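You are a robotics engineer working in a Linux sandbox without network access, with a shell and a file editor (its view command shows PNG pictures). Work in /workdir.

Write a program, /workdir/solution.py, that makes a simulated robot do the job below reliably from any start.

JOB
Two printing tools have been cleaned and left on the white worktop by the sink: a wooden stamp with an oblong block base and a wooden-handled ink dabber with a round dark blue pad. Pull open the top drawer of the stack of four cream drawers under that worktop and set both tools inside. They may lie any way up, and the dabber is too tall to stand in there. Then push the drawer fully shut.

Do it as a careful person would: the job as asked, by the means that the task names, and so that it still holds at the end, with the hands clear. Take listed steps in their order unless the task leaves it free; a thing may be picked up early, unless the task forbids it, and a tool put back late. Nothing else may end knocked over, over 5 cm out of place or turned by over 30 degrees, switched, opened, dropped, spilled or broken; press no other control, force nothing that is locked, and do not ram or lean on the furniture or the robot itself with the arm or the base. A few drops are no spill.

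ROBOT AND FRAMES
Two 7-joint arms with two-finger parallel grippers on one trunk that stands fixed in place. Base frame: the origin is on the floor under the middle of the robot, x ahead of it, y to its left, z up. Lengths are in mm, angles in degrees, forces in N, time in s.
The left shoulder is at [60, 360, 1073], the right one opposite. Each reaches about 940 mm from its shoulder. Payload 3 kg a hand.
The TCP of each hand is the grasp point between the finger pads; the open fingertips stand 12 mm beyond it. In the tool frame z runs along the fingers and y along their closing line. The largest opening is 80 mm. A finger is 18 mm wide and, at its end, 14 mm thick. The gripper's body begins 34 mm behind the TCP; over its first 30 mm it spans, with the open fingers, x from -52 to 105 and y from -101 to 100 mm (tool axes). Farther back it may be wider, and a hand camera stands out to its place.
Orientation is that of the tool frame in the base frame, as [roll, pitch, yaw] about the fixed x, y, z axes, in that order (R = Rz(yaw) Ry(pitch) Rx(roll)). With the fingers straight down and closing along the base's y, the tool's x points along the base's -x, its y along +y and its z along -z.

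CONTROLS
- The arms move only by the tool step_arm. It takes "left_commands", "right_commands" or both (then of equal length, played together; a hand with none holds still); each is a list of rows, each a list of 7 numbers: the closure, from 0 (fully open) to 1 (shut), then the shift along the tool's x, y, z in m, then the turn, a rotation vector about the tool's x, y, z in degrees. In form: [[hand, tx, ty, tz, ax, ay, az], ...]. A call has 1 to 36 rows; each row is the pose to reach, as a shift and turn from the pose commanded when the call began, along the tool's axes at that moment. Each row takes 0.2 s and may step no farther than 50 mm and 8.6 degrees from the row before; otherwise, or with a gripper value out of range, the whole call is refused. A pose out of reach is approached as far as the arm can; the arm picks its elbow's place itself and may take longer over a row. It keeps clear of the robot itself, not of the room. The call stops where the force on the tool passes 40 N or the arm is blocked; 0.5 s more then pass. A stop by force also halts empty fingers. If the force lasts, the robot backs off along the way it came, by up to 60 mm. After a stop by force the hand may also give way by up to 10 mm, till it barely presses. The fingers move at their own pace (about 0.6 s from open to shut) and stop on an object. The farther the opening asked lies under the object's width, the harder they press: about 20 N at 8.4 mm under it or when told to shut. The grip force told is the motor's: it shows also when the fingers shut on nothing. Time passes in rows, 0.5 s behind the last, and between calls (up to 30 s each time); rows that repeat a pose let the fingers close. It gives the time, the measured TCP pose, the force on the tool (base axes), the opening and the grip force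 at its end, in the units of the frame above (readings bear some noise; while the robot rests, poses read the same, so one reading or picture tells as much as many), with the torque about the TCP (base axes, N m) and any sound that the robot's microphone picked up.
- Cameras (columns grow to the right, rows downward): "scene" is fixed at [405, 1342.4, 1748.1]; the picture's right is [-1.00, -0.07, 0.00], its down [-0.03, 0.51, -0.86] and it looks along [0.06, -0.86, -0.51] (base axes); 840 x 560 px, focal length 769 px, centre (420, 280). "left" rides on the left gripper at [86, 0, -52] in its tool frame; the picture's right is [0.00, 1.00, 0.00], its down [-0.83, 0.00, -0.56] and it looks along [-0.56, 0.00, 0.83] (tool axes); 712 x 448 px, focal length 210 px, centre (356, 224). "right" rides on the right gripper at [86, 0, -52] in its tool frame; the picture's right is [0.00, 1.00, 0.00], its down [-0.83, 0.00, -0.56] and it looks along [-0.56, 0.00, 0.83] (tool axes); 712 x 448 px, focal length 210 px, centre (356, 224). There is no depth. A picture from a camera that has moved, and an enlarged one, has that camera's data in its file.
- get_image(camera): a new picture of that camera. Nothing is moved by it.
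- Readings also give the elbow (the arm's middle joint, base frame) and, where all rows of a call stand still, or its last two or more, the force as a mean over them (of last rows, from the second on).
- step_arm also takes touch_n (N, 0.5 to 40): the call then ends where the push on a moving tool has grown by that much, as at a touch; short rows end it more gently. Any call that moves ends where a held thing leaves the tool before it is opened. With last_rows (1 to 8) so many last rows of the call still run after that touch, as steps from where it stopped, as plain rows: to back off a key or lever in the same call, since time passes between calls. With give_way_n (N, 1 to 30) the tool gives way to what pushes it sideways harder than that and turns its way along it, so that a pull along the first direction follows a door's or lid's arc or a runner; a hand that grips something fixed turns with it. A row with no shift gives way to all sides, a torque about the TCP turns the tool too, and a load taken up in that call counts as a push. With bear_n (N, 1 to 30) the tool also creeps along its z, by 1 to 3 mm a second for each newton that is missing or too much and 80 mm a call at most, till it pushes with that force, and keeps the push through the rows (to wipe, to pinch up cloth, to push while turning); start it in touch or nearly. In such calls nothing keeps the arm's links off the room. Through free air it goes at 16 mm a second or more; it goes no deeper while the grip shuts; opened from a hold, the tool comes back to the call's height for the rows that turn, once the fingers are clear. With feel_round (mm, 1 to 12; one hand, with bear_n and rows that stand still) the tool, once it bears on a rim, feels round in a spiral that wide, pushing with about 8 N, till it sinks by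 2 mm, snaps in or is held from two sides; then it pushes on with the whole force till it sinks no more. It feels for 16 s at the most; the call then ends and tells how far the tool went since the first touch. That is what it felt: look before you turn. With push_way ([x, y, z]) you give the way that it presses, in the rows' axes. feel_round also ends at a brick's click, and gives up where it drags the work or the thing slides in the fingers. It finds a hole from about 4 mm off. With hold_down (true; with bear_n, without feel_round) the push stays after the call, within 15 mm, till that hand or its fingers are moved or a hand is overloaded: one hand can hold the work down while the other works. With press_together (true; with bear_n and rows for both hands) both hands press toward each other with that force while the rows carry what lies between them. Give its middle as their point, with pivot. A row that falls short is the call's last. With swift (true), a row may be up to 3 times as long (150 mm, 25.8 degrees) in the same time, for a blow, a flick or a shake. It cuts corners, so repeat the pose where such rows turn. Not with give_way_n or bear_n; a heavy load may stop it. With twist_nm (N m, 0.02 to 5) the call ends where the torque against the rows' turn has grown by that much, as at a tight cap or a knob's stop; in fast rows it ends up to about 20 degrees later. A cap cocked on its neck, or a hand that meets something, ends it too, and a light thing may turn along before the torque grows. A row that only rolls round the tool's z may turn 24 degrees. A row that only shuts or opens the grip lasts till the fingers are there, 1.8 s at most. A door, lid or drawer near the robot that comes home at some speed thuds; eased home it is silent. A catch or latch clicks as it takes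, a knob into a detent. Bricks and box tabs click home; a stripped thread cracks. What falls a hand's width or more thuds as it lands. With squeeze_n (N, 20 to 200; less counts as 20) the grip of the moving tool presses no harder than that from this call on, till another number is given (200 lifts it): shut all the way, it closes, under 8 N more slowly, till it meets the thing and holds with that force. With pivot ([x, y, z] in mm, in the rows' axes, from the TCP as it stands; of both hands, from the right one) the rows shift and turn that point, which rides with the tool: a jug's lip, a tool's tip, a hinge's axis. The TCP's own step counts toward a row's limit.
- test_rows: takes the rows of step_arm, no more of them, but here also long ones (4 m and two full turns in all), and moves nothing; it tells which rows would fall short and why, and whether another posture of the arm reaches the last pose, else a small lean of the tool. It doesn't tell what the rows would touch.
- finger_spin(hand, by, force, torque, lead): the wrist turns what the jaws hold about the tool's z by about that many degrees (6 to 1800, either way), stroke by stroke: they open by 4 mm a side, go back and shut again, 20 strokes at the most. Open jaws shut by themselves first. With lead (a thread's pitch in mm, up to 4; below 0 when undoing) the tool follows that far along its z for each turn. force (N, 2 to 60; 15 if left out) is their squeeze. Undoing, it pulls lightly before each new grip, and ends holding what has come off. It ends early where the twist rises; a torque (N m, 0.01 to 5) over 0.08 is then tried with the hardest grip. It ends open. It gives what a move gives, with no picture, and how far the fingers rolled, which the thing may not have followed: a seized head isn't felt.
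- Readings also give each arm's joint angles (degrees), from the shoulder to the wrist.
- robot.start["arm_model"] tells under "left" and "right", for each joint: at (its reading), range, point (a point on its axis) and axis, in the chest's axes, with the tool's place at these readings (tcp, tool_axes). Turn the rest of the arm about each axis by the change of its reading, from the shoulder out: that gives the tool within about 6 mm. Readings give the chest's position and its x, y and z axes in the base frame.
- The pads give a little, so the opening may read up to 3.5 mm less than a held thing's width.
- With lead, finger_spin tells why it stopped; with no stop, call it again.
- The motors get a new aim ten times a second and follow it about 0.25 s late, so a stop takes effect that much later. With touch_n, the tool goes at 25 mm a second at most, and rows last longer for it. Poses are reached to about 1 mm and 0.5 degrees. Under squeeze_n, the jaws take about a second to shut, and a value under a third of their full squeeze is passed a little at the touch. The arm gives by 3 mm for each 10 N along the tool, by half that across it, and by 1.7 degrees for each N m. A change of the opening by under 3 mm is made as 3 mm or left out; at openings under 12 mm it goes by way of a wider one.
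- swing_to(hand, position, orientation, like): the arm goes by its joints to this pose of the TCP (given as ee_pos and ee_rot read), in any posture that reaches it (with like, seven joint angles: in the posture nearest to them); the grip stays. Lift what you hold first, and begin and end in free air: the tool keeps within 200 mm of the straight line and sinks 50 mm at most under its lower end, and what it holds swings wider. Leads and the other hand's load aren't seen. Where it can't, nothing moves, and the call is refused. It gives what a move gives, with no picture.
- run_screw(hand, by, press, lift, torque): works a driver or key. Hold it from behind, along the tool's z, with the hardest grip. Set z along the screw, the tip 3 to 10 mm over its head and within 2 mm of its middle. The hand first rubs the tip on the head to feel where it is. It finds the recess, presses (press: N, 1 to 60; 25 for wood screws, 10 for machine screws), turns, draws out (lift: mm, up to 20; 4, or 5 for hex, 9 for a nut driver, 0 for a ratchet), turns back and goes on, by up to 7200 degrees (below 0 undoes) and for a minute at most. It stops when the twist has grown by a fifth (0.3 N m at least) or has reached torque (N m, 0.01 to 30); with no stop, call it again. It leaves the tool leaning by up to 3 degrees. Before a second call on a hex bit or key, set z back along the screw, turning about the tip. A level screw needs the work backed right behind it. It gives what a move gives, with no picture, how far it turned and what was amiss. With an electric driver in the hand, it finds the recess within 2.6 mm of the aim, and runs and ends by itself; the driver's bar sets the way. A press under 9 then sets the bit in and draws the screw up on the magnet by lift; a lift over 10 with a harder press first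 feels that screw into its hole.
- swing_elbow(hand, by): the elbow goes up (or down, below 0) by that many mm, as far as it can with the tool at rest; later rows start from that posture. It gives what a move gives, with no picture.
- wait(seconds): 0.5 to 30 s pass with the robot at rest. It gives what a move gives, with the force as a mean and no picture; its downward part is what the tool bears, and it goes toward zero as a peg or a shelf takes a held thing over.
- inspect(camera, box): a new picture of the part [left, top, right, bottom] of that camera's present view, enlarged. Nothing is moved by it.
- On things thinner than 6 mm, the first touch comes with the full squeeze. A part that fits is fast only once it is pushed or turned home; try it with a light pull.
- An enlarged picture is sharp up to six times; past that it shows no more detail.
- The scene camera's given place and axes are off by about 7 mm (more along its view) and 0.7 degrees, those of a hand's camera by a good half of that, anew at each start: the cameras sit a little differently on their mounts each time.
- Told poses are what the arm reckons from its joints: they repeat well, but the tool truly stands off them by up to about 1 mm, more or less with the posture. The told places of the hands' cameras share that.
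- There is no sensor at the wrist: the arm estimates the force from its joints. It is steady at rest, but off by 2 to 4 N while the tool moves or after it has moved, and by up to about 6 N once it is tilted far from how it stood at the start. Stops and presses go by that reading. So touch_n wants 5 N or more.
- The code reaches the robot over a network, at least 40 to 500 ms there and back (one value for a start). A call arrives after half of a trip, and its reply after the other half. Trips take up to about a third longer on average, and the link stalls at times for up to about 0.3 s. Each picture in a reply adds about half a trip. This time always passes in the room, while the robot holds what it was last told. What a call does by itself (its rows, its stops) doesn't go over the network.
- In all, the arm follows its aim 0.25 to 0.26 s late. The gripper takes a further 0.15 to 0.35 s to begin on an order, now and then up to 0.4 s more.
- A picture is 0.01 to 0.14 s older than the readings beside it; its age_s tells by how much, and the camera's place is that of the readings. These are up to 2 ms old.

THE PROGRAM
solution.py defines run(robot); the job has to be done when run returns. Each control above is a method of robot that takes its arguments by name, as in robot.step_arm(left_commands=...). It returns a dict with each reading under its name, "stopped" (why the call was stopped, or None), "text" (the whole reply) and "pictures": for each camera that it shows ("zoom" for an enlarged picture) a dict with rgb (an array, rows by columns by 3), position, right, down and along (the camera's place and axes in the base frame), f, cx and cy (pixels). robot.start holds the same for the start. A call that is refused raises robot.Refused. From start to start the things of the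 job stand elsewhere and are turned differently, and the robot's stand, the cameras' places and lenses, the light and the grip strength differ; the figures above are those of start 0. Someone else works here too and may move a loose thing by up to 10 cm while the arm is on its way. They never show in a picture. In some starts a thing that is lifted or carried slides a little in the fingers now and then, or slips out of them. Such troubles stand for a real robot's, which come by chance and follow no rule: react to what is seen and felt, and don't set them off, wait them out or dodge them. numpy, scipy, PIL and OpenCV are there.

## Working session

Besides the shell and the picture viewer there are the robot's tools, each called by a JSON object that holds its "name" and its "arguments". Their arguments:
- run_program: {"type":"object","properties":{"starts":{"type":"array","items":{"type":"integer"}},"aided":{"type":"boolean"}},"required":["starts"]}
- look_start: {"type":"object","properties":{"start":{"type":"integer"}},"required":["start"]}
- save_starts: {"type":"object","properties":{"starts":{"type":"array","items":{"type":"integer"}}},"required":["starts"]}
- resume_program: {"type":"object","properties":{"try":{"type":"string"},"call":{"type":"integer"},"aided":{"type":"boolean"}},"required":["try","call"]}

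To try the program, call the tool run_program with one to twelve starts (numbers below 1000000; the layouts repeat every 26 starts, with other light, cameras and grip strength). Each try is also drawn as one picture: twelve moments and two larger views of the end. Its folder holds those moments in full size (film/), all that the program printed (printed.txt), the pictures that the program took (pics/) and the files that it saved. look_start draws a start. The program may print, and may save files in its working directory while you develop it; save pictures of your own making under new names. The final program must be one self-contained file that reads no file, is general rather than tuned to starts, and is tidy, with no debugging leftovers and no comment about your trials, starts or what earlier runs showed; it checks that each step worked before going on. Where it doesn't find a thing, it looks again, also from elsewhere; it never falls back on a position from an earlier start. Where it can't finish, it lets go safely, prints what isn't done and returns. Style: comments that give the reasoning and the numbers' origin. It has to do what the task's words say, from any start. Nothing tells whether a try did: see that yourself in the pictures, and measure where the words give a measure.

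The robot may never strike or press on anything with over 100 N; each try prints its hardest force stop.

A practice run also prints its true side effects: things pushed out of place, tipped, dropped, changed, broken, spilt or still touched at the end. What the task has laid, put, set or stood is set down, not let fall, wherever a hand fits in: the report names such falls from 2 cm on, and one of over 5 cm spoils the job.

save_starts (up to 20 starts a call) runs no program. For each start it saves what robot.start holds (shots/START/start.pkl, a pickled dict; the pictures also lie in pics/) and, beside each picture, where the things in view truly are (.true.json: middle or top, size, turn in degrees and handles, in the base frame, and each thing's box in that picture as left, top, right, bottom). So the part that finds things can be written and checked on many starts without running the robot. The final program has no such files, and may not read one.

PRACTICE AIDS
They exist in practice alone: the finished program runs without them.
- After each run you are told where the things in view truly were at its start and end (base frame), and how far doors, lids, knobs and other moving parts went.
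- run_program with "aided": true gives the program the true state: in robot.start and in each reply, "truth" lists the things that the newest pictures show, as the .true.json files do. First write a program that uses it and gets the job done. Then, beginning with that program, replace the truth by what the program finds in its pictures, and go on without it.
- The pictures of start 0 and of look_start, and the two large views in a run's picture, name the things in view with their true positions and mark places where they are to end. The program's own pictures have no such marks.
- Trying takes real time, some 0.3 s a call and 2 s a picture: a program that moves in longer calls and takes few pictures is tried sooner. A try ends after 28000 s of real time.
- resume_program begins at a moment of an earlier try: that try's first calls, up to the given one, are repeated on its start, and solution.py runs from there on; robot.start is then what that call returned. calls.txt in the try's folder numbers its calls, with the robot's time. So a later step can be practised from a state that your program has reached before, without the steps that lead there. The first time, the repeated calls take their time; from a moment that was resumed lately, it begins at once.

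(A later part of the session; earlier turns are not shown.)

```bash
cd /workdir && cat src/30_model.py src/40_hand.py
```

```text
# ------------------------------------------------------------------- the arms and the room

def stuffed(x, y, z, radius):
    """Balls (x, y, z, radius) that fill a box given by its ranges."""
    axes = [np.linspace(min(r) + radius, max(r) - radius, int(np.ceil(np.ptp(r) / radius / 2))) for r in (x, y, z)]
    return np.insert(grid(*axes), 3, radius, axis=1)


def moved(pose, balls):
    return np.column_stack([pose(balls[:, :3]), balls[:, 3]])


# The hand in its tool frame, measured with the other hand's camera: body, plug, camera,
# camera stalk, flange and the last link. The left finger is given as when shut.
HAND = np.vstack([stuffed((-21, 21), (-102, 102), (-64, -34), 9), stuffed((-31, 31), (-102, 102), (-108, -64), 14),
                  stuffed((-56, -30), (-17, 17), (-86, -47), 9),
                  [(x, y, z, 7) for x, z in ((85, -60), (95, -55), (104, -67), (92, -75)) for y in (-10, 10)],
                  np.linspace((40, 0, -93, 10), (80, 0, -76, 10), 3),
                  np.insert(lathe((-120, 35))[::2], 3, 13, axis=1), np.linspace((0, 0, -160, 50), (0, 0, -255, 52), 4)])
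FINGER = np.vstack([stuffed((-9, 9), (0, 14), (-8, 12), 5), stuffed((-12, 12), (5, 29), (-34, -8), 8)])


class Arm:
    """One arm's kinematics, from the model that the robot tells."""

    def __init__(self, start, side):
        model = start["arm_model"][side]
        chest = Pose(np.array(start["chest position"]), np.array(start["chest axes"]).T)
        self.at, (self.low, self.high) = np.array(model["at"]), np.array(model["range"]).T
        self.points = chest(model["point"])
        self.shoulder, self.sign = self.points[1], 1 if side == "left" else -1
        self.axes = np.array([chest.R @ unit(axis) for axis in model["axis"]])
        self.crosses = np.array([np.cross(np.eye(3), axis) for axis in self.axes])
        self.tool = chest @ Pose(np.array(model["tcp"]), Rotation.from_matrix(np.array(model["tool_axes"]).T).as_matrix())

    def chain(self, joints):
        """The tool's pose, and a point on each joint's axis with that axis."""
        angles = np.radians(joints - self.at)[:, None, None]
        turns = np.eye(3) + np.sin(angles) * self.crosses + (1 - np.cos(angles)) * self.crosses @ self.crosses
        shift, rotation, points, axes = np.zeros(3), np.eye(3), [], []
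        for point, axis, own in zip(self.points, self.axes, turns):
            points.append(rotation @ point + shift)
            axes.append(rotation @ axis)
            rotation = rotation @ own
            shift = points[-1] - rotation @ point
        return Pose(shift, rotation) @ self.tool, np.array(points), np.array(axes)

    def solve(self, pose, joints):
        """Joint angles for a pose, by damped least squares from the given ones; None if out of reach."""
        for _ in range(30):
            tool, points, axes = self.chain(joints)
            # 300 mm weigh as much as a radian.
            error = np.r_[(pose.p - tool.p) / 300, Rotation.from_matrix(pose.R @ tool.R.T).as_rotvec()]
            if np.abs(error).max() < 0.004:
                return joints
            jacobian = np.vstack([np.cross(axes, tool.p - points).T / 300, axes.T])
            step = np.degrees(jacobian.T @ np.linalg.solve(jacobian @ jacobian.T + 0.003 * np.eye(6), error))
            joints = np.clip(joints + step * min(1, 20 / np.abs(step).max()), self.low + 3, self.high - 3)
        return None

    def slack(self, joints):
        """Degrees to the nearest joint's end. The elbow's last ones, before the arm is straight, count half."""
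        return min(*(joints - self.low), *(self.high - joints), (joints[3] - 22) / 2)

    def balls(self, joints, gap):
        """Balls that fill the arm from the upper arm on, and the hand too if its gap is given."""
        tool, points, axes = self.chain(joints)
        shoulder, upper, elbow, wrist = points[1:5]
        links = [(shoulder + (upper - shoulder) * k, 75) for k in (0.6, 1)]
        # The forearm runs along the fifth axis, which passes the elbow at 82 mm.
        forearm = axes[4] * ((elbow - wrist) @ axes[4])
        links += [(wrist + forearm * k, radius) for k, radius in ((0.25, 85), (0.45, 80), (0.65, 70), (0.85, 70))]
        links += [(elbow + 45 * s * axes[3], 70) for s in (-1, 1)]
        # Toward the wrist it runs off to one side along the sixth axis; the arms are mirror images in this.
        links += [(wrist + forearm * k - self.sign * aside * axes[5], radius)
                  for k, aside, radius in ((0, -10, 55), (0, 40, 55), (0, 85, 50), (0.15, 80, 45), (0.3, 60, 50))]
        links = np.array([(*point, radius) for point, radius in links])
        if gap is None:
            return links
        finger = FINGER + (0, gap / 2, 0, 0)
        return np.vstack([links, moved(tool, np.vstack([HAND, finger, finger * (1, -1, 1, 1)]))])


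def box_clearance(balls, boxes):
    """The least distance from the balls to boxes that are given by their x, y and z ranges."""
    outside = np.maximum(np.maximum(boxes[:, :, 0] - balls[:, None, :3], balls[:, None, :3] - boxes[:, :, 1]), 0)
    return (np.sqrt((outside ** 2).sum(-1)).min(1) - balls[:, 3]).min()


# The robot's own platform, arm bases and mast (base frame).
TRUNK = np.array([((-180, 170), (-495, 495), (0, 740)), ((-60, 150), (275, 445), (740, 1040)),
                  ((-60, 150), (-445, -275), (740, 1040)), ((-200, -120), (-40, 40), (740, 2000))], float)
# Cabinet frame: the worktop, the cabinet, its lower bars, the fronts under the sink and their bars,
# the back wall, the side wall with its board, the rail on it, the strip where bottle and tap stand.
FURNITURE = np.array([((TOP_FRONT, TOP_BACK), (TOP_END, 2000), (TOP_UNDER_Z, TOP_Z)),
                      ((PANEL_X[1], TOP_BACK), (TOP_END, 2000), (0, TOP_UNDER_Z)),
                      ((-6, PANEL_X[1]), (TOP_END, 2000), (0, PANEL_Z[0] - 60)),
                      (PANEL_X, (PANEL_Y, 2000), (0, TOP_UNDER_Z)),
                      ((-6, PANEL_X[1]), (PANEL_Y + 30, 2000), (0, PANEL_Z[0])),
                      ((TOP_BACK, 2000), (-2000, 2000), (0, 3000)), ((-150, 2000), (-2000, -545), (0, 3000)),
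                      ((-120, 320), (-560, -480), (900, 1000)), ((468, TOP_BACK), (TOP_END, 2000), (TOP_Z, 1150))], float)


def drawer_boxes(opening):
    """The drawer's front and the box's floor, front wall and side walls, pulled out that far."""
    outer, length = BOX_Y + BOX_WALL, (PANEL_X[1], 560)
    boxes = np.array([(PANEL_X, (-PANEL_Y, PANEL_Y), PANEL_Z), (length, (-outer, outer), (PANEL_Z[0], FLOOR_Z)),
                      ((PANEL_X[1], BOX_FRONT), (-outer, outer), (FLOOR_Z, RIM_Z)),
                      (length, (-outer, -BOX_Y), (FLOOR_Z, RIM_Z)), (length, (BOX_Y, outer), (FLOOR_Z, RIM_Z))], float)
    boxes[:, 0] -= opening
    return boxes


class Room:
    """What a moving arm has to keep off: the trunk, the furniture, and balls for all else."""

    def __init__(self, cabinet, opening, things):
        self.inward, self.things = cabinet.inverse(), things
        self.boxes = np.vstack([FURNITURE, drawer_boxes(opening)])

    def clearance(self, balls):
        loose = cdist(balls[:, :3], self.things[:, :3]) - balls[:, 3:] - self.things[:, 3]
        return min(box_clearance(balls, TRUNK), box_clearance(moved(self.inward, balls), self.boxes), loose.min())


class Trial:
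    """A motion tried on the model, with its least clearance and its least slack in a joint."""

    def __init__(self, arm, joints):
        # More than 15 mm or 20 degrees to spare makes a motion no better.
        self.arm, self.joints, self.clearance, self.slack = arm, joints, 15, 20

    def __bool__(self):
        return bool(self.clearance > 0 and self.slack > 4)

    @property
    def merit(self):
        return self.clearance + self.slack / 2

    @property
    def pose(self):
        return self.arm.chain(self.joints)[0]

    def visit(self, joints, room, gap, margin=0):
        if joints is None:
            self.slack = 0
        else:
            self.joints, self.slack = joints, min(self.slack, self.arm.slack(joints))
            self.clearance = min(self.clearance, room.clearance(self.arm.balls(joints, gap)) - margin)

    def line(self, way, room, gap, load=None):
        """This motion, then straight lines through the poses. The load is balls in the tool frame."""
        more = copy.copy(self)
        # Half a turn might be made the other way round than it was tried.
        if any(angle(a, b) > 170 for a, b in zip([self.pose, *way], way)):
            more.slack = 0
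        for pose in between(self.pose, way, 25, 10) if more else ():
            more.visit(self.arm.solve(pose, more.joints), room, gap)
            if load is not None:
                more.clearance = min(more.clearance, room.clearance(moved(pose, load)))
            if not more:
                break
        return more

    def swing(self, joints, room, gap):
        """This motion, then all joints at once. A swing is fast, so it gets 20 mm more room."""
        more = copy.copy(self)
        for step in np.linspace(self.joints, joints, 16)[1:]:
            if more:
                more.visit(step, room, gap, 20)
        return more


# ---------------------------------------------------------------------------------- the hands

OPEN = 80
CRUISE_Z = 1120     # a hand this high, camera and all, passes over the standing tools


def raised(pose, z):
    return pose.shifted(max(z - pose.p[2], 0) * Z)


class Hand:
    """One arm of the real robot. Rows count from the commanded pose, so that is kept as `aim`."""

    def __init__(self, robot, side):
        self.robot, self.side, self.arm = robot, side, Arm(robot.start, side)
        self.read(robot.start)
        self.aim, self.closure, self.mount, self.home = self.pose, 0.0, None, self.joints

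    def read(self, reply):
        rotation = Rotation.from_euler("xyz", reply[f"{self.side}_ee_rot"], degrees=True).as_matrix()
        self.pose = Pose(np.array(reply[f"{self.side}_ee_pos"], float), rotation)
        self.joints, self.gap = np.array(reply[f"{self.side}_joint angles"], float), reply[f"{self.side}_finger_gap"]
        self.heard_click = "heard: click" in reply["text"]

    def order(self, control, **arguments):
        try:
            return getattr(self.robot, control)(**arguments)
        except self.robot.Refused as refusal:
            raise Trouble(f"{control} was refused for the {self.side} hand ({refusal})") from None

    def trial(self):
        return Trial(self.arm, self.joints)

    def rows(self, poses):
        steps = [self.aim.inverse() @ pose for pose in poses]
        rows = [np.r_[self.closure, s.p / 1000, Rotation.from_matrix(s.R).as_rotvec(degrees=True)] for s in steps]
        return {f"{self.side}_commands": np.array(rows).tolist()}

    def reaches(self, way):
        """Whether the robot itself finds the way within reach and clear of its body."""
        reply = self.order("test_rows", **self.rows(between(self.aim, way, 45, 8)[:36]))
        return "fall short: row" not in reply["text"]

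    def play(self, poses, **options):
        """Run rows. True if they ended at the touch asked for; any other early end is trouble."""
        for k in range(0, len(poses), 36):
            reply = self.order("step_arm", **self.rows(poses[k:k + 36]), **options)
            self.read(reply)
            self.aim = poses[k:k + 36][-1]
            if reply["stopped"] or ("out of reach" in reply["text"] and np.linalg.norm(self.pose.p - self.aim.p) > 4):
                self.aim = self.pose
                if "as much as was asked" in (reply["stopped"] or ""):
                    return True
                raise Trouble(f"the {self.side} hand stopped early ({reply['stopped'] or 'out of reach'})")
        return False

    def move(self, way, step=35):
        """Straight lines; a row's rest at each corner keeps the arm from cutting it."""
        poses = []
        for start, end in zip([self.aim, *way], way):
            poses += between(start, [end], step, 7) + [end]
        self.play(poses)

    def feel(self, way, force, step=4):
        """Go slowly till the push has grown by that force. True if it has."""
        return self.play(between(self.aim, way, step, 2), touch_n=force)

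    def back_out(self, way):
        """Go back to the start of a way, from wherever on it the hand is."""
        corners = np.array([pose.p for pose in way])
        apart = np.linalg.norm(corners - self.pose.p, axis=1)
        detours = apart[:-1] + apart[1:] - np.linalg.norm(np.diff(corners, axis=0), axis=1)
        self.move(way[detours.argmin()::-1], step=25)

    def swing(self, joints):
        """Go by the joints, in legs so short that swing_to has no cause to leave the way that was tried."""
        legs = int(np.abs(joints - self.joints).max() // 50) + 1
        for stop in np.linspace(self.joints, joints, legs + 1)[1:]:
            pose = self.arm.chain(stop)[0]
            orientation = Rotation.from_matrix(pose.R).as_euler("xyz", degrees=True)
            reply = self.order("swing_to", hand=self.side, position=pose.p.tolist(), orientation=orientation.tolist(),
                               like=stop.tolist())
            self.read(reply)
            self.aim = self.pose
            if reply["stopped"] or np.linalg.norm(self.pose.p - pose.p) > 20:
                raise Trouble(f"the {self.side} arm did not finish its swing ({reply['stopped']})")

    def set_gap(self, gap):
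        """Open the fingers that far; at 0 they hold with 40 N, which wood and steel bear well.

        They shut softly first: the finger that meets a fixed bar before the other shoves the arm."""
        if self.closure != 1 - gap / OPEN:
            self.closure = 1 - gap / OPEN
            for squeeze in (40,) if gap else (20, 40):
                self.play([self.aim] * 3, squeeze_n=squeeze)

    @property
    def holds(self):
        """Bar and handles are 12 to 27 mm thick, and the pads give by up to 3.5 mm."""
        return self.closure == 1 and 7 < self.gap < 35

    def look(self, picture=None):
        if picture is None:
            picture = self.order("get_image", camera=self.side)["pictures"][self.side]
        if self.mount is None and self.gap > OPEN - 2:
            self.mount = find_mount(picture, self.pose)
        view = View(picture, self.pose(CAMERA_MOUNT if self.mount is None else self.mount))
        view.hide_hand(self.pose, self.gap)
        return view
```

```bash
cd /workdir && sed -n 1,330p src/50_job.py
```

```text
# ------------------------------------------------------------------------------------ the job

# 300 mm leave room to lean the hand while it lays the dabber down; under 230 mm it no longer
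# fits between the worktop and the drawer's front.
OPENINGS = (230, 250, 275, 300)
BAR_GAP = 34        # the fingers' opening round the bar
HANDLE_Z = 50       # both tools have their handle this far over their foot
# Joint angles from which the search for a posture at the bar starts: elbow up, wrist flipped,
# since only then can the fingers point level so far below the shoulder.
BAR_POSTURES = np.array([(45, 45, 5, 115, -135, 70, 70), (25, 50, 35, 115, -135, 90, 60)], float)

# A drawer that opens less leaves only a slot between its front and the worktop, too narrow for a
# tool's foot. The foot then goes in from the side, between the box's rim and the worktop, with
# the knob held above the slot, and is turned down past the box's front wall. These are the foot's
# x and z and the tool's lean on that way. They leave 2 mm or more on each side in a 36 mm slot.
SLOT_WAY = ((-10.5, 852, 11), (-3.5, 852, 25), (3.5, 839, 32), (3.5, 820, 22), (2.5, 804, 17), (-2, 777, 9))
SLOT_LEAST = 33
SLOT_TILT = 15      # of the hand on the knob
SLOT_TCP_Z = 860    # any lower, the gripper's body meets the drawer's front
SLOT_GAP = 34       # the fingers' opening round a knob
# Where each goes down. The dabber is then tipped over to the right, away from the stamp's place.
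SLOT_Y = {DABBER.name: 125, STAMP.name: 156}

# How a hand takes the bar: its place along the bar, its slant to the side and its last pitch.
BarGrip = namedtuple("BarGrip", "hand along slant pitch")
# A way to slide the drawer: the grip, the joint angles from which to go in, the opening to reach.
Slide = namedtuple("Slide", "merit grip gate opening")
# A way to take a tool: the hand, the tool's sighting, the grasp, and that motion as tried.
Pick = namedtuple("Pick", "merit hand seen grasp trial")
# A way to set a held tool down: through free air, then slowly on to where the hand lets go,
# unless it meets that force before.
Setting = namedtuple("Setting", "merit way ending force")


def ranked(plans):
    return sorted(plans, key=lambda plan: -plan[0])


def in_hand(grasp, seen):
    """A tool's pose in the hand, once the fingers have drawn its handle to their middle and into line."""
    held = grasp.inverse() @ seen.pose
    axis = held.R[:, 2]
    rotation = turn(unit(np.cross(Y, axis)), np.degrees(np.arcsin(axis[1]))) @ held.R
    return Pose(held(HANDLE_Z * Z) * (1, 0, 1) - HANDLE_Z * rotation[:, 2], rotation)


class Job:
    def __init__(self, robot):
        self.robot = robot
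        self.hands = [Hand(robot, side) for side in SIDES]
        self.cabinet = None
        self.opening = 0        # how far out the hand last felt the drawer's bar
        self.shut_at = None     # the same reading at the first grip, when it was shut
        self.drawer_shut = True
        self.tools = {}         # the latest sighting of each tool, by name
        self.posted = set()     # names of the tools that went in through a slot, out of sight
        self.failed = []        # (hand, pose) of the grasps and settings that went wrong

    # The room and the ways through it.

    def other(self, hand):
        return self.hands[hand is self.hands[0]]

    def room(self, hand, opening=None, without=None):
        """The room as a hand meets it: with the other arm at home, and it and the tools padded.

        Tools in the drawer ride with it, so they are left out where its opening is given."""
        other = self.other(hand)
        # The robot won't take one arm nearer than some 60 mm to the other, whose shoulder counts too.
        things = [np.vstack([other.arm.balls(other.home, OPEN), (*other.arm.shoulder, 85)]) + (0, 0, 0, 62)]
        things += [moved(seen.pose, seen.shape.balls) + (0, 0, 0, 6)
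                   for seen in self.tools.values() if seen.shape is not without and (opening is None or seen.level == TOP_Z)]
        return Room(self.cabinet, self.opening if opening is None else opening, np.vstack(things))

    def facing(self, x, y, z, tilt, heading=0):
        """A pose of the hand, given in the cabinet's frame."""
        return self.cabinet @ Pose(np.array([x, y, z], float), pointing(heading, tilt))

    def choose_homes(self):
        """Park each arm high and near its own shoulder, off the walls and out of the other's way."""
        for hand in self.hands:
            room, plans = self.room(hand), []
            for x, y in itertools.product((330, 290), (400, 340, 280)):
                way = [Pose(np.array([x, hand.arm.sign * y, 1280.0]), pointing(0, 0))]
                trial = hand.trial().line(way, room, OPEN)
                if trial:
                    spare = min(room.clearance(hand.arm.balls(trial.joints, OPEN)), 110)
                    plans.append((trial.merit + spare / 2 + (x + y) / 10, way))
            if not plans:
                raise Trouble(f"there is no free way to park the {hand.side} arm")
            hand.move(ranked(plans)[0][1])
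            hand.home = hand.joints

    def rise(self, hand, without=None):
        """Go up to cruising height, drawing in as far as the arm's length or the other arm calls for."""
        if hand.aim.p[2] < CRUISE_Z - 5:
            room, inward = self.room(hand, without=without), unit((hand.arm.shoulder - hand.aim.p) * (1, 1, 0))
            ways = [[raised(hand.aim, CRUISE_Z).shifted(draw * inward)] for draw in (0, 40, 80, 120)]
            ways.sort(key=lambda way: not hand.trial().line(way, room, hand.gap))
            hand.move(next((way for way in ways if hand.reaches(way)), ways[0]), step=20)

    def send_home(self, hand):
        """Swing home, so that the arm has the same posture each time; first go higher if need be."""
        if np.abs(hand.joints - hand.home).max() < 10:
            return
        self.rise(hand)
        room, home = self.room(hand), hand.arm.chain(hand.home)[0]
        for way in ([], [raised(hand.aim, 1200)], [raised(hand.aim, 1200), home]):
            if hand.trial().line(way, room, OPEN).swing(hand.home, room, OPEN):
                try:
                    hand.move(way)
                    return hand.swing(hand.home)
                except Trouble as trouble:
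                    print(f"Trying another way home: {trouble}.")
        if not hand.trial().line([home], room, OPEN):
            raise Trouble(f"there is no free way home for the {hand.side} arm")
        hand.move([home])

    def park(self):
        for hand in self.hands:
            self.send_home(hand)

    # Looking.

    def go_to(self, poses):
        """Take either hand to the easiest of those poses; a hand that is out goes on. Returns the hand, or None."""
        plans = []
        for hand, pose in itertools.product(self.hands, poses):
            trial = hand.trial().line([pose], self.room(hand), OPEN)
            if trial:
                plans.append((trial.merit - np.linalg.norm(pose.p - hand.pose.p) / 100 - angle(hand.pose, pose) / 20, hand, pose))
        if not plans:
            return None
        _, hand, pose = ranked(plans)[0]
        self.send_home(self.other(hand))
        hand.move([pose])
        return hand

    def views(self, surface):
        """Pictures of the worktop or of the open drawer's floor: from over its middle, then from each side."""
        if surface is WORKTOP:
            ys, z, stands = (30, -110, 170), 1170, ((100, 5), (100, 20), (40, 15))
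        else:
            ys, z, stands = (0, -90, 90), CRUISE_Z, ((-90, -10), (-110, 0))
        for y in ys:
            hand = self.go_to([self.facing(x, y, z, tilt) for x, tilt in stands])
            if hand:
                yield hand.look()

    def drawer_floor(self):
        """The part of it that shows; from in front one sees some 60 mm in under the worktop."""
        return Surface(FLOOR_Z, (BOX_FRONT - self.opening, 60), (-BOX_Y, BOX_Y))

    def missing(self):
        return [shape for shape in TOOLS if shape.name not in {*self.tools, *self.posted}]

    def find(self, shape, view, surface, before=None):
        """Look for a tool in a view. The other one could pass for it, so it is blanked out if its place is known."""
        for seen in self.tools.values():
            if seen.shape is not shape:
                view.hide(seen.pose(corners(seen.shape)[:, None] + grid(*[(-4, 4)] * 3)).reshape(-1, 3))
        return find_tool(shape, [view], self.cabinet, surface, before)

    def search(self, surface, views):
        """Look for the missing tools on a surface, in one view after the other."""
        for view in views if self.missing() else ():
            while self.missing():
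                sightings = [self.find(shape, view, surface) for shape in self.missing()]
                best = max(filter(None, sightings), key=lambda seen: seen.match, default=None)
                if best is None:
                    break
                self.tools[best.shape.name] = best
            if not self.missing():
                break

    def find_the_things(self):
        views = [hand.look(self.robot.start["pictures"][hand.side]) for hand in self.hands]
        self.cabinet = find_cabinet(views)
        # Straight up and then back is free wherever the hands start, and widens their view.
        for shift in (80 * Z, -80 * X):
            if self.cabinet is None:
                for hand in self.hands:
                    hand.move([hand.aim.shifted(shift)])
                    hand.home = hand.joints
                views += [hand.look() for hand in self.hands]
                self.cabinet = find_cabinet(views)
        if self.cabinet is None:
            raise Trouble("the worktop was not found")
        self.choose_homes()
        # From over the worktop its edge stands against the floor, and the tools are in view.
        closer = self.views(WORKTOP)
        first = list(itertools.islice(closer, 1))
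        self.cabinet = find_cabinet(views + first * 2) or self.cabinet
        self.search(WORKTOP, itertools.chain(first, closer, views))
        if not self.tools:
            raise Trouble("neither tool was found on the worktop")

    # The drawer.

    def bar_pose(self, grip, opening):
        """The hand on the bar, a finger above and one below, its camera to the arm's own side.

        It starts nearly level, under the worktop's edge, and rolls up round the bar on the way
        out, which lifts it over the robot's platform; past 44 degrees it would meet the front."""
        sign = grip.hand.arm.sign
        level = turn(Z, sign * grip.slant) @ np.column_stack([sign * Y, sign * Z, X])
        pitch = np.clip(10 + opening / 5, 10, grip.pitch)
        return self.cabinet @ Pose(np.array([-opening, sign * grip.along, BAR_Z]), turn(Y, pitch) @ level)

    def way_off_bar(self, grip, opening):
        """From the bar back, up past the drawer's front and to the gate, where the arm may swing.

        A hand that is across the robot's middle rises toward it, away from the other shoulder."""
        clear, sign = self.bar_pose(grip, opening).backed(55), grip.hand.arm.sign
        aside = sign * np.clip(-sign * clear.p[1], 0, 130) * self.cabinet.R[:, 1]
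        return [clear, raised(clear, 1000).shifted(aside), self.bar_pose(grip, 140).shifted(290 * Z + aside / 2)]

    def way_to_bar(self, grip):
        return self.way_off_bar(grip, self.opening)[::-1] + [self.bar_pose(grip, self.opening)]

    def way_of_slide(self, grip, end):
        return [self.bar_pose(grip, opening) for opening in np.linspace(self.opening, end, 9)[1:]]

    def try_slide(self, trial, grip, start, end):
        """The trial, then the drawer slid from one opening to another."""
        for opening in np.linspace(start, end, int(abs(end - start) // 20) + 2)[1:]:
            if trial:
                trial = trial.line([self.bar_pose(grip, opening)], self.room(grip.hand, opening), BAR_THICK)
        return trial

    def free_travel(self):
        """How far the drawer can come out before its front is at the robot's platform."""
        front = stuffed(*drawer_boxes(0)[0], 9)
        for opening in range(0, 400, 5):
            if box_clearance(moved(self.cabinet, front - (opening, 0, 0, 0)), TRUNK) < 0:
                break
        return opening

    def plan_slides(self, ends):
        """Ways to slide the drawer from where it is to one of those openings, the best first."""
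        plans = []
        for hand, along, slant, pitch, posture in itertools.product(self.hands, (0, -40, 40), (0, -10), (30, 44), BAR_POSTURES):
            grip, room = BarGrip(hand, along, slant, pitch), self.room(hand, self.opening)
            # The shut drawer is the hardest place to reach, so the gate's posture is worked out from there.
            joints = hand.arm.solve(self.bar_pose(grip, 0), posture)
            if joints is None:
                continue
            gate = self.try_slide(Trial(hand.arm, joints), grip, 0, self.opening)
            gate = gate.line(self.way_off_bar(grip, self.opening), room, BAR_GAP)
            if not gate:
                continue
            # Then all of it is tried in the order in which the arm will do it.
            entry = Trial(hand.arm, hand.home).swing(gate.joints, room, BAR_GAP).line(self.way_to_bar(grip), room, BAR_GAP)
            for start, end in zip([self.opening, *ends], ends):
                entry, room = self.try_slide(entry, grip, start, end), self.room(hand, end)
                whole = entry.line(self.way_off_bar(grip, end), room, BAR_GAP).swing(hand.home, room, BAR_GAP)
                if whole:
                    plans.append(Slide(end / 4 + whole.merit - abs(along) / 40, grip, gate.joints, end))
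        return ranked(plans)

    def take_bar(self, grip):
        hand = grip.hand
        # The pads are 18 mm long, so a bar that they miss lies at least 12 mm farther in.
        for deeper in (0, 12, 24):
            touched = hand.feel([self.bar_pose(grip, self.opening - deeper)], 10)
            if touched:
                # The bar has met the hand's root, or the tips the front: it lies nearer than thought.
                hand.move([hand.aim.backed(20)], step=10)
            hand.set_gap(0)
            if hand.holds:
                self.opening = -self.cabinet.inverse()(hand.pose.p)[0]
                return
            hand.set_gap(BAR_GAP)
            if touched:
                break
        raise Trouble("the drawer's bar was not caught")

    def slide(self, plan):
        """Take the bar, slide the drawer as planned, let go and go home."""
        grip, hand, end = plan.grip, plan.grip.hand, plan.opening
        hand.set_gap(BAR_GAP)
        hand.swing(plan.gate)
        if np.abs(hand.joints - plan.gate).max() > 15:
            raise Trouble(f"the {hand.side} arm came to its gate in another posture")
        try:
            hand.move(self.way_to_bar(grip)[:-1])
            self.take_bar(grip)
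            if self.shut_at is None:
                self.shut_at = self.opening
            self.drawer_shut = False
            # The robot keeps its own distance from its platform, so ask how far it will go.
            while end > OPENINGS[0] and not hand.reaches(self.way_of_slide(grip, end) + self.way_off_bar(grip, end)[:2]):
                end -= 10
            try:
                # The catch takes up to 15 N and the runners 5 N, so more is a stop. To be sure of
                # meeting the one at shut, aim past it.
                way = self.way_of_slide(grip, end or self.shut_at - 10)
                stopped = hand.feel(way[:3], 25) or hand.feel(way[3:], 15)
            finally:
                self.opening = max(-self.cabinet.inverse()(hand.pose.p)[0], self.shut_at)
                # The bar's place between the pads differs by some mm from grip to grip.
                home = end == 0 and self.opening < self.shut_at + 8
                self.drawer_shut = home and hand.heard_click
            self.drawer_shut = self.drawer_shut or (home and stopped and hand.holds)
        finally:
            hand.set_gap(BAR_GAP)
            hand.back_out(self.way_to_bar(grip))

    def work_drawer(self, ends, done):
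        """Slide the drawer toward one of those openings till it is done, with another grip each time."""
        tried = []
        while not done() and len(tried) < 4:
            self.park()
            plans = self.plan_slides(ends)
            if not plans:
                raise Trouble("there is no room to slide the drawer far enough from where the robot stands")
            plan = next((plan for plan in plans if plan.grip not in tried), plans[0])
            tried.append(plan.grip)
            try:
                self.slide(plan)
            except Trouble as trouble:
                print(f"At the drawer: {trouble}.")
            self.send_home(plan.grip.hand)
            plan.grip.hand.set_gap(OPEN)
        if not done():
            raise Trouble(f"the drawer stays {self.opening:.0f} mm out")

    def open_drawer(self):
        """Open it wide; if the robot's platform is in the way of that, draw it gently up to the platform."""
        travel = self.free_travel()
```

```bash
cd /workdir && sed -n 331,640p src/50_job.py; cat dev/tail.py
```

```text
        ends = [opening for opening in OPENINGS if opening < travel - 5]
        if ends:
            self.work_drawer(ends, lambda: self.opening > OPENINGS[0] - 8)
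        else:
            # The platform is modelled some 15 mm too large all round.
            self.work_drawer([travel + 30], lambda: self.opening > travel)
            self.measure_slot()

    @property
    def narrow(self):
        return self.opening < OPENINGS[0] - 8

    def measure_slot(self):
        """Count the opening from the shut drawer and touch the worktop's edge: pictures tell it only to 4 mm."""
        # The arm has given by 1.5 mm at the end of the pull.
        self.opening, self.shut_at = self.opening - self.shut_at - 1.5, 0
        slot = self.opening + TOP_FRONT - PANEL_X[1]
        if slot < SLOT_LEAST:
            raise Trouble(f"the drawer meets the robot's platform after {self.opening:.0f} mm, "
                          f"and the tools do not fit through the {slot:.0f} mm that this leaves open")
        beside = self.facing(TOP_FRONT - 25, BOX_Y, TOP_Z - 13, 0)
        hand = self.go_to([raised(beside, CRUISE_Z)])
        if hand is None:
            raise Trouble("the worktop's edge cannot be reached")
        hand.set_gap(0)
        hand.move([beside], step=20)
        touched = hand.feel([beside.shifted(28 * self.cabinet.R[:, 0])], 7, step=1.5)
        edge = self.cabinet.inverse()(hand.pose.p)[0] + 9       # half a finger's width
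        hand.move([beside, raised(beside, CRUISE_Z)], step=20)
        hand.set_gap(OPEN)
        if not touched:
            raise Trouble("the worktop's edge was not felt")
        self.cabinet = self.cabinet @ flat_pose(edge - TOP_FRONT, 0, 0)

    def shut_drawer(self):
        self.work_drawer([0], lambda: self.drawer_shut)

    # The tools.

    def distrust(self, hand, pose):
        """The cost of a pose for being like ones that went wrong, so that the next try differs."""
        return 15 * sum(who is hand and np.linalg.norm(pose.p - other.p) < 30 and angle(pose, other) < 12
                        for who, other in self.failed)

    def grasps(self, hand, seen):
        """Hand poses that take a tool by its handle with the fingers side by side, and their costs."""
        ahead = bearing(self.cabinet.R[:, 0])
        if seen.upright:
            outward = bearing(seen.pose.p - hand.arm.shoulder)
            headings, holds = [*(ahead + np.array([0, -15, 15, -30, 30, -55, 55])), outward], seen.shape.holds
            if self.narrow:
                # Only a grip on the knob serves at the slot, and the stamp's block has to lie along the slot.
                knob = seen.pose((corners(seen.shape)[:, 2].max() - 9) * Z)
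                for heading in headings if seen.shape is DABBER else bearing(seen.pose.R[:, 1]) + np.array([0, 180]):
                    for rotation in (pointing(heading, SLOT_TILT), pointing(heading + 180, -SLOT_TILT)):
                        yield abs(wrapped(heading - ahead)) / 15 - 30, Pose(knob, rotation)
        else:
            # The fingers turn a lying tool into line as they shut; at over 30 degrees they meet its foot.
            headings = bearing(seen.pose.R[:, 2]) + np.array([0, 180, -30, 30, 150, 210])
            holds = [(HANDLE_Z, tilt, 0) for tilt in (0, 15, -15, 30, -30, 45)]
        for heading, (rank, (height, tilt, short)) in itertools.product(headings, enumerate(holds)):
            place = seen.pose(height * Z)
            # The fingertips stand 12 mm beyond the grasp point and have to clear the surface.
            place[2] = max(place[2], seen.level + 18)
            grasp = Pose(place, pointing(heading, tilt)).backed(short)
            askew = abs(grasp.R[:, 1] @ seen.pose.R[:, 2])
            yield abs(wrapped(heading - ahead)) / 15 + 2 * rank + 25 * askew + self.distrust(hand, grasp), grasp

    @staticmethod
    def way_to_grasp(grasp):
        """A hover, the place from which to look again, and the grasp."""
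        near = grasp.backed(100)
        return [raised(near, CRUISE_Z - 30), near, grasp]

    def plan_pick(self, sightings):
        """The best way to take one of these tools, if possible in a grip that can put it into the drawer."""
        # The stamp goes first: it stays put, while the dabber may roll into its place. At the slot
        # the dabber does, as it needs a free floor to be tipped over.
        plans, bonus = [], {DABBER.name: 20} if self.narrow else {STAMP.name: 3}
        for hand, seen in itertools.product(self.hands, sightings):
            room = self.room(hand, without=seen.shape)
            for cost, grasp in self.grasps(hand, seen):
                trial = hand.trial().line(self.way_to_grasp(grasp), room, OPEN)
                lifted = trial.line([grasp.shifted(40 * Z)], room, OPEN)
                if lifted:
                    merit = lifted.merit - cost - np.linalg.norm(grasp.p - hand.arm.shoulder) / 100 + bonus.get(seen.shape.name, 0)
                    plans.append(Pick(merit, hand, seen, grasp, trial))
        plans = ranked(plans)
        for plan in ranked(sum(([plan for plan in plans if plan.seen is seen][:10] for seen in sightings), [])):
            if self.plan_setting(plan.hand, plan.trial, plan.seen, in_hand(plan.grasp, plan.seen), self.drawer_floor()):
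                return plan
        return plans[0] if plans else None

    def follow(self, hand, seen, grasp, limit):
        """Look at a tool again. Returns the new sighting and the grasp shifted along with it."""
        surface = WORKTOP if seen.level == TOP_Z else self.drawer_floor()
        again = self.find(seen.shape, hand.look(), surface, seen)
        if again is None or again.pose.R[:, 2] @ seen.pose.R[:, 2] < np.cos(np.radians(20)):
            raise Trouble(f"the {seen.shape.name} is no longer as it was seen")
        self.tools[seen.shape.name] = again
        shift = (again.pose(HANDLE_Z * Z) - seen.pose(HANDLE_Z * Z)) * (1, 1, 0)
        if np.linalg.norm(shift) > limit:
            raise Trouble(f"the {seen.shape.name} is {np.linalg.norm(shift):.0f} mm from where it was seen")
        return again, grasp.shifted(shift)

    def pick(self, hand, seen, grasp):
        """Take a tool, looking again on the way in, as someone may have moved it. Returns its pose in the hand."""
        hand.move(self.way_to_grasp(grasp)[:2])
        seen, grasp = self.follow(hand, seen, grasp, 20)
        hand.move([grasp.backed(60), grasp], step=15)
        seen, grasp = self.follow(hand, seen, grasp, 15)
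        hand.move([grasp], step=5)
        hand.set_gap(0)
        if not hand.holds:
            raise Trouble(f"the fingers missed the {seen.shape.name}")
        return in_hand(hand.pose, seen)

    def settings(self, shape, held, tilt, lay, surface):
        """Groups of poses for setting a held tool down: a cost, and pairs of the first touch and the release."""
        points = held(corners(shape))
        if surface is WORKTOP:
            xs, ys = (100, 150, 200), (-150, -50, 50, 150)
        else:
            xs, ys = range(-30, int(surface.x[0]) + 30, -15), (-85, 85)
        turns = [(0, lean) for lean in (-35, -25, -15, -5)] if lay else [(h, tilt) for h in (0, -30, 30, -60, 60, -90, 90, 180)]
        for (heading, lean), y in itertools.product(turns, ys):
            height = -(points @ pointing(0, lean)[2]).min()
            touches = [self.facing(x, y, surface.z + height, lean, heading) for x in xs]
            if lay:
                # Pressed down from there, the dabber turns in the fingers about its pad's rim, so
                # the hand keeps its distance from that rim; 19 mm up, the handle is as good as lying.
                rim = np.hypot(np.linalg.norm(held.p) - 10, 23)
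                ahead = np.sqrt(rim ** 2 - 19 ** 2) - np.sqrt(max(rim ** 2 - height ** 2, 0))
                yield lean / 2, [(touch, touch.shifted(self.cabinet.R @ (ahead, 0, 19 - height))) for touch in touches]
            else:
                yield abs(heading) / 30, [(touch, touch.shifted(-2 * Z)) for touch in touches]

    def plan_setting(self, hand, start, seen, held, surface):
        """The best way, after the trial `start`, to set a held tool on a free place of a surface; None if there is none."""
        if self.narrow and surface is not WORKTOP:
            return self.plan_posting(hand, start, seen.shape, held)
        shape, grasp = seen.shape, start.pose
        room, load = self.room(hand, without=shape), moved(held, shape.balls)
        tilt = np.degrees(np.arctan2(-grasp.R[2, 0], -grasp.R[2, 2]))
        lay = shape is DABBER and seen.upright and surface is not WORKTOP

        def clearance(poses):
            near = poses[0].shifted(18 * Z)
            hands = np.vstack([moved(pose, HAND) for pose in between(near, poses[1:], 15, 10)])
            return min(room.clearance(hands), room.clearance(moved(near, load)), 15)

        plans = []
        for cost, group in self.settings(shape, held, tilt, lay, surface):
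            touch, release = max(group, key=clearance)
            near, spare = touch.shifted(18 * Z), clearance((touch, release))
            if spare < 3:
                continue
            # Low over the worktop if the other tool allows it, and turned late if the wrist does.
            for lift, late in itertools.product((35, 115), (True, False)):
                up = raised(grasp, TOP_Z + lift - (held(corners(shape)) @ grasp.R[2]).min())
                over = raised(near, up.p[2])
                way = [up, Pose(over.p, up.R) if late else over, over, near]
                trial = Trial(hand.arm, start.joints).line(way[:1], room, 25).line(way[1:], room, 25, load)
                trial = trial.line([release], room, None)
                if trial and trial.clearance > 2 and trial.slack > 8 * late:
                    merit = min(trial.clearance, spare) + trial.slack / 2 - cost - lift / 20 - self.distrust(hand, release)
                    # The dabber turns in the fingers under about 10 N.
                    plans.append(Setting(merit, way, [release], 18 if lay else 8))
                    break
        return ranked(plans)[0] if plans else None

    def slot_pose(self, like, x, y, z, tilt):
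        """A pose at the slot with the hand's camera on the same side as in another pose."""
        return self.facing(x, y, z, tilt) @ flat_pose(0, 0, 180 * (like.R[2, 0] > 0))

    def way_of_tipping(self, like):
        """A round for the hand: by the standing dabber's knob, along the slot, out, back and in again.

        The dabber overbalances at 30 degrees, when its knob has gone 45 mm."""
        start, end = (self.slot_pose(like, TOP_FRONT - 6, SLOT_Y[DABBER.name] - y, SLOT_TCP_Z + 1, 30) for y in (0, 70))
        return [start, end, end.backed(30), start.backed(30), start]

    def plan_posting(self, hand, start, shape, held):
        """The way, after the trial `start`, to pass a held tool in at the drawer's left side; None if there is none."""
        def holding(x, y, z, lean):
            pose = self.slot_pose(start.pose, x, y, z, lean + SLOT_TILT)
            return pose.shifted(-pose.R @ held.p)

        (x, z, lean), outside = SLOT_WAY[0], PANEL_Y + 50
        way = [start.pose.shifted(35 * Z), holding(x - 35, outside, TOP_Z + 45, lean),
               holding(x - 35, outside, z, lean), holding(x, outside, z, lean)]
        ending = [holding(x, SLOT_Y[shape.name], z, lean) for x, z, lean in SLOT_WAY]
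        ending = [pose for pose in ending if pose.p[2] > SLOT_TCP_Z - 1]
        after = ending[1:] + self.way_of_tipping(start.pose) * (shape is DABBER)
        room, load = self.room(hand, without=shape), moved(held, shape.balls)
        trial = Trial(hand.arm, start.joints).line(way[:1], room, 25).line(way[1:] + ending[:1], room, 25, load)
        trial = trial.line(after + [after[-1].backed(50)], room, 25)
        return Setting(trial.merit, way, ending, 15) if trial else None

    def let_go_in_slot(self, hand, shape):
        """Let go, tip the dabber over with a fingertip, and draw the hand out."""
        standing = shape is DABBER
        hand.set_gap(SLOT_GAP)
        try:
            for _ in range(3):
                if standing:
                    way = self.way_of_tipping(hand.aim)
                    hand.move(way[:-1], step=8)
                    # Little shows through the slot, so a pinch tells whether the knob is still there.
                    hand.set_gap(OPEN - 10)
                    hand.feel(way[-1:], 8)
                    hand.set_gap(0)
                    standing = hand.holds
                    hand.set_gap(SLOT_GAP)
        finally:
            hand.move([hand.aim.backed(50)], step=10)
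        if standing:
            raise Trouble("the ink dabber stays standing in the drawer")
        self.posted.add(shape.name)

    def put(self, hand, seen, held):
        """Set a held tool into the drawer, or first nearer if the grip that reached it doesn't suit. Returns the surface."""
        for surface in (self.drawer_floor(), WORKTOP):
            plan = self.plan_setting(hand, hand.trial(), seen, held, surface)
            if plan:
                break
        else:
            raise Trouble(f"there is no way to set the {seen.shape.name} down")
        taken, in_slot = hand.aim, self.narrow and surface is not WORKTOP
        try:
            hand.move(plan.way[:1], step=12)
            hand.move(plan.way[1:], step=20)
            if not hand.holds:
                raise Trouble(f"the {seen.shape.name} slipped out of the fingers")
            hand.feel(plan.ending, plan.force)
            if in_slot and np.linalg.norm(hand.pose.p - plan.ending[-1].p) > 8:
                raise Trouble(f"the {seen.shape.name} does not pass the slot")
        except Trouble:
            if hand.holds:
                # Never let it fall: put it back where it was taken.
                self.failed.append((hand, plan.ending[-1]))
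                hand.back_out([taken.shifted(18 * Z), *plan.way, *plan.ending])
                hand.feel([taken], 8)
            raise
        if in_slot:
            self.let_go_in_slot(hand, seen.shape)
        return surface

    def stow(self, hand, seen, grasp):
        """Take a tool, set it down and let go. Returns the surface on which to look for it first."""
        try:
            return self.put(hand, seen, self.pick(hand, seen, grasp))
        except Trouble as trouble:
            print(f"Looking again: {trouble}.")
            self.failed.append((hand, grasp))
            return WORKTOP
        finally:
            if hand.closure == 1:
                hand.set_gap(50)
            self.rise(hand, seen.shape)
            hand.set_gap(OPEN)

    def stowed(self, shape):
        seen = self.tools.get(shape.name)
        return shape.name in self.posted or bool(seen and seen.level == FLOOR_Z and not (shape is DABBER and seen.upright))

    def stow_tools(self):
        """Each round moves one tool and then looks where it is; spare rounds are for tools that moved or slipped."""
        for _ in range(10):
            waiting = [seen for seen in self.tools.values() if not self.stowed(seen.shape)]
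            if not waiting:
                break
            self.park()
            plan = self.plan_pick(waiting)
            if plan is None:
                raise Trouble(f"the {' and the '.join(seen.shape.name for seen in waiting)} cannot be reached")
            first = self.stow(plan.hand, plan.seen, plan.grasp)
            del self.tools[plan.seen.shape.name]
            surfaces = [WORKTOP] if self.narrow else [WORKTOP, self.drawer_floor()]
            for surface in sorted(surfaces, key=lambda surface: surface != first):
                self.search(surface, self.views(surface))

    def leave(self):
        """Shut the drawer, unless the dabber stands in its way, and take the hands away."""
        dabber = self.tools.get(DABBER.name)
        if not (dabber and dabber.level == FLOOR_Z and dabber.upright):
            self.shut_drawer()
        self.park()

    def undone(self):
        """What is left of the job."""
        left = [f"the {shape.name} does not lie in the drawer" for shape in TOOLS if not self.stowed(shape)]
        return left + ["the drawer is not shut"] * (not self.drawer_shut)


def run(robot):
    job = Job(robot)
    for steps in ((job.find_the_things, job.open_drawer, job.stow_tools), (job.leave,)):
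        try:
            for step in steps:
                step()
        except Trouble as trouble:
            print(f"Giving up: {trouble}.")
    undone = job.undone()
    print(f"Not done: {'; '.join(undone)}." if undone else "Done: both tools are in the drawer and it is shut.")


# ---- development instrumentation
import time as _time, pickle as _pickle, traceback as _tb
np.set_printoptions(precision=1, suppress=True, linewidth=200)
import builtins as _bi
_LOG = open('log.txt', 'w')
def _log(*a): _bi.print(*a, file=_LOG, flush=True)
def print(*a): _bi.print(*a); _log('!!', *a)
class _Spy:
    def __init__(s, r): s.r = r; s.start = r.start; s.Refused = r.Refused; s.n = 0; s.truth = {}; s.note(r.start)
    def note(s, rep):
        for t in rep.get('truth', []) or []: s.truth[t['name']] = t
    def __getattr__(s, name):
        f = getattr(s.r, name)
        def g(**kw):
            s.n += 1
            try: rep = f(**kw)
            except s.Refused as e: _log(f'  #{s.n} {name} REFUSED {e}'); raise
            s.note(rep)
            h = kw.get('hand') or kw.get('camera') or ('left' if 'left_commands' in kw else 'right')
            notes = [l for l in rep['text'].split('\n') if l.strip() and not l.startswith(('left_', 'right_', 'time_s', 'chest', 'stops so far')) and 'joints allow' not in l]
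            if f'{h}_ee_pos' in rep and name != 'get_image':
                p = np.array(rep[f'{h}_ee_pos']); c = _JOB.cabinet.inverse()(p) if _JOB and _JOB.cabinet else p
                try: hd = [x for x in _JOB.hands if x.side == h][0]; cl = round(_JOB.room(hd).clearance(hd.arm.balls(np.array(rep[h+"_joint angles"]), None)))
                except Exception: cl = None
                for t in rep.get('truth', []) or []:
                    if t['name'] in ('ink dabber', 'thank you stamp') and rep[h + '_finger_gap'] < 60 and np.linalg.norm(p - t['centre']) < 90:
                        notes.insert(0, f"INHAND {Rotation.from_euler('xyz', rep[h + '_ee_rot'], degrees=True).inv().apply(np.array(t['centre']) - p)} tilt {t['tilt']}")
                if cl is not None and cl < 15: notes.append(f'ARMCLEAR {cl}')
                _log(f'  #{s.n} {rep["time_s"]} {name} {h[0]} c{c} F{rep[h+"_force"]} gap {rep[h+"_finger_gap"]} q{[int(x) for x in rep[h+"_joint angles"]]}', {k: v for k, v in kw.items() if k == "touch_n"} or '', *notes)
            else: _log(f'  #{s.n} {name} {h}', *(notes if name != 'get_image' else []))
            return rep
        return g
_JOB = None; _SPY = None
_init = Job.__init__
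def _ji(s, robot):
    global _JOB
    _init(s, robot); _JOB = s
Job.__init__ = _ji
def _wrap(cls, name, show=None):
    f = getattr(cls, name)
    def g(s, *a, **k):
        t = _time.time(); r = f(s, *a, **k)
        _log(f'> {name} {_time.time()-t:.1f}s', show(s, r) if show else ''); return r
    setattr(cls, name, g)
def _hp(s, P): 
    c = s.cabinet.inverse() @ P
    return f'{c.p} head {bearing(np.cross(c.R[:,1],Z)):.0f} tilt {np.degrees(np.arctan2(-c.R[2,0],-c.R[2,2])):.0f}'
_wrap(Job, 'plan_slides', lambda s, r: r and (len(r), int(r[0].merit), r[0].grip.hand.side, r[0].grip[1:], r[0].gate, r[0].opening))
_wrap(Job, 'plan_pick', lambda s, r: r and (int(r.merit), r.hand.side, r.seen.shape.name, _hp(s, r.grasp)))
_wrap(Job, 'plan_setting', lambda s, r: r and (int(r.merit), _hp(s, r.way[0]), _hp(s, r.way[-1]), _hp(s, r.ending[-1])))
_ft = find_tool; _k = [0]
def find_tool(shape, views, cabinet, surface, *a):
    r = _ft(shape, views, cabinet, surface, *a); _k[0] += 1
    _pickle.dump(dict(shape=shape.name, views=[dict(rgb=v.rgb.astype(np.uint8), seen=v.seen.astype(np.uint8), p=v.camera.p, R=v.camera.R, f=v.f, centre=v.centre) for v in views], cab=tuple(cabinet), surface=tuple(surface), before=[(tuple(b.pose), b.upright, b.level) for b in a if b], truth=_SPY.truth), open(f'ft{_k[0]:02d}.pkl', 'wb'))
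    t = _SPY.truth.get('ink dabber' if shape is DABBER else 'thank you stamp')
    mid = r and r.pose(corners(shape)[:, 2].max() / 2 * Z)
    _log(f'> find{_k[0]} {shape.name} z{surface.z}:', r and f'c{cabinet.inverse()(mid)} up {r.upright} m {r.match:.2f}', r and t and f'err {mid - t["centre"]} tilt {t["tilt"]}' or '')
    return r
_fc = find_cabinet
def find_cabinet(views):
    r = _fc(views); t = _SPY.truth.get('top sink unit drawer')
    _log('> cabinet', r and (r.p, round(bearing(r.R[:, 0]), 2)), r and t and f'true bar at {r.inverse()(t["handles"][0])}'); return r
_run = run
def run(robot):
    global _SPY
    _SPY = _Spy(robot)
    try: _run(_SPY)
    except Exception: print(_tb.format_exc())
```

```bash
cd /workdir && grep -h "ARMCLEAR" runs/026_start1057/log.txt runs/026_start1051/log.txt | cut -c1-260; echo; grep -n -E "^> |^!!" runs/026_start1049/log.txt | cut -c1-200
```

```text
  #65 198.8 step_arm l c[-341.6  -38.5  831.3] F[1.9, 0.7, -2.3] gap 34.0 q[-49, -45, 129, 124, -52, 34, 46]  ARMCLEAR 1
  #66 202.4 step_arm l c[-294.6  -39.7  804.2] F[0.4, 0.1, -0.5] gap 34.0 q[-55, -52, 129, 120, -53, 28, 47] {'touch_n': 10} ARMCLEAR -7
  #67 205.1 step_arm l c[-295.1  -39.6  803.5] F[-1.3, -1.1, -0.3] gap 11.8 q[-55, -52, 129, 120, -53, 28, 47]  ARMCLEAR -8
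  #68 206.6 step_arm l c[-295.   -39.6  803.5] F[-1.5, -1.4, -0.2] gap 11.7 q[-55, -52, 129, 120, -53, 28, 47]  ARMCLEAR -8
  #70 221.5 step_arm l c[-44.  -41.3 804. ] F[-4.5, -5.7, -0.3] gap 11.7 q[-79, -74, 120, 96, -60, 16, 51] {'touch_n': 15} ARMCLEAR -40
  #71 225.2 step_arm l c[ -0.8 -41.4 804.4] F[0.0, -3.5, -0.9] gap 11.7 q[-82, -83, 116, 89, -59, 19, 55] {'touch_n': 15} heard: click stopped in row 14 (left hand): the force on the tool changed by as much as was asked; the commanded pose now lies on the row'
  #74 218.2 step_arm l c[-44.7  40.  804.6] F[1.1, -4.9, -1.8] gap 11.8 q[27, 50, 34, 110, -124, 77, 53] {'touch_n': 15} ARMCLEAR -34
  #75 221.8 step_arm l c[ -0.8  39.7 804.5] F[4.0, -6.4, 0.3] gap 11.8 q[29, 54, 30, 104, -130, 80, 54] {'touch_n': 15} heard: click stopped in row 14 (left hand): the force on the tool changed by as much as was asked; the commanded pose now lies on the row's 

1:> cabinet (array([ 502.2, -125.4,    0. ]), np.float64(-0.6)) true bar at [ -0.2  -1.6 805. ]
6:> cabinet (array([ 501.3, -127.5,    0. ]), np.float64(-0.05)) true bar at [  0.7   0.5 805. ]
7:> find1 stamp z910: c[206.9 140.  945. ] up True m 0.88 err [0.3 1.4 0. ] tilt 0
8:> find2 ink dabber z910: c[ 316.6 -161.9  957.5] up True m 0.81 err [-0.2  0.4  0.5] tilt 0
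9:> find3 ink dabber z910: c[ 316.6 -161.9  957.5] up True m 0.81 err [-0.2  0.4  0.5] tilt 0
12:> plan_slides 19.0s (60, 95, 'left', (0, 0, 44), array([ 16.1, -18.7,  45.6, 139.3, -54. ,  40.4,  11.6]), 300)
31:> plan_slides 4.2s (59, 94, 'left', (0, 0, 44), array([-44.5,  29. , 118.8, 136.4, -83.5,  74.5,  24.1]), 300)
51:> plan_setting 1.2s (22, '[206.4 140.3 994. ] head -0 tilt 15', '[-60.  85. 835.] head 0 tilt 15', '[-60.  85. 815.] head 0 tilt 15')
52:> plan_pick 12.3s (20, 'left', 'stamp', '[206.9 140.  959. ] head 0 tilt 15')
55:> find4 stamp z910: c[208. 140. 945.] up True m 0.89 err [1.4 1.4 0. ] tilt 0
58:> find5 stamp z910: c[206.5 139.3 945. ] up True m 0.88 err [-0.1  0.6  0. ] tilt 0
62:> plan_setting 0.7s (22, '[207.6 141.7 992.3] head 0 tilt 15', '[-60.   85.  833.3] head 0 tilt 15', '[-60.   85.  813.3] head 0 tilt 15')
72:> find6 stamp z768: c[-56.3  86.4 803. ] up True m 0.82 err [4. 2. 1.] tilt 0
75:> plan_setting 0.3s (33, '[ 315.8 -162.  1005. ] head -0 tilt 45', '[-150.   -85.   823.7] head 0 tilt -25', '[-138.5  -85.   787. ] head 0 tilt -25')
76:> plan_pick 4.4s (17, 'right', 'ink dabber', '[ 316.6 -161.9  970. ] head 0 tilt 45')
79:> find7 ink dabber z910: c[ 315.6 -161.1  957.5] up True m 0.89 err [-1.3  1.2  0.5] tilt 0
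82:> find8 ink dabber z910: c[ 316.7 -161.1  957.5] up True m 0.90 err [-0.2  1.2  0.5] tilt 0
86:> plan_setting 0.3s (33, '[ 315.8 -162.  1003.4] head -0 tilt 45', '[-150.   -85.   824.2] head 0 tilt -25', '[-137.5  -85.   787. ] head 0 tilt -25')
97:> find9 ink dabber z768: c[-148.6  -86.   785.1] up False m 0.83 err [-0.4  0.7 -0.9] tilt 98
99:> plan_slides 3.0s (12, 18, 'left', (0, 0, 44), array([-32. ,  44.4, 112.7, 136.3, -92.6,  89.7,  24.5]), 0)
118:!! Done: both tools are in the drawer and it is shut.
```

```bash
cd /workdir && cp -r src dev/src_v20 && awk 'length > 120 {print FILENAME":"FNR": "length}' src/*.py; cat dev/ed.py; cat build.sh; python3 -m pyflakes --version 2>&1; python3 -m pycodestyle --version 2>&1; ls dev
```

```text
src/20_vision.py:201: 127
src/20_vision.py:255: 135
src/20_vision.py:267: 127
src/30_model.py:34: 122
src/30_model.py:101: 122
src/50_job.py:72: 125
src/50_job.py:131: 130
src/50_job.py:242: 128
src/50_job.py:253: 123
src/50_job.py:292: 121
src/50_job.py:416: 131
src/50_job.py:455: 128
src/50_job.py:469: 124
src/50_job.py:496: 123
src/50_job.py:552: 125
src/50_job.py:595: 123
def edit(p, *pairs):
    s=open('/workdir/src/'+p).read()
    for a,b in pairs:
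        assert s.count(a)==1,(s.count(a),a); s=s.replace(a,b)
    open('/workdir/src/'+p,'w').write(s)
#!/bin/sh
cd /workdir; cat src/*.py > solution.py; [ "$1" = final ] || cat dev/tail.py >> solution.py; python -m py_compile solution.py
python3.13: No module named pyflakes
python3.13: No module named pycodestyle
a.png
above.png
b.png
chk.sh
e1.py
e2.py
ed.py
front.png
geo.py
inhand.py
inject.py
lg.sh
lib0.py
o1.txt
o2.txt
offs.pkl
sheet.py
slot2d.py
solution_v14.py
solution_v14_dev.py
src_v13
src_v14
src_v19
src_v20
t1.py
t2.py
t3.py
t4.py
t5.py
tail.py
tb.py
tb2.py
tb3.py
tm.py
tp1.py
tp2.py
tp3.py
tp4.py
tv.py
tv2.py
tv3.py
tv4.py
x1.py
x2.py
x3.py
xr.py
```

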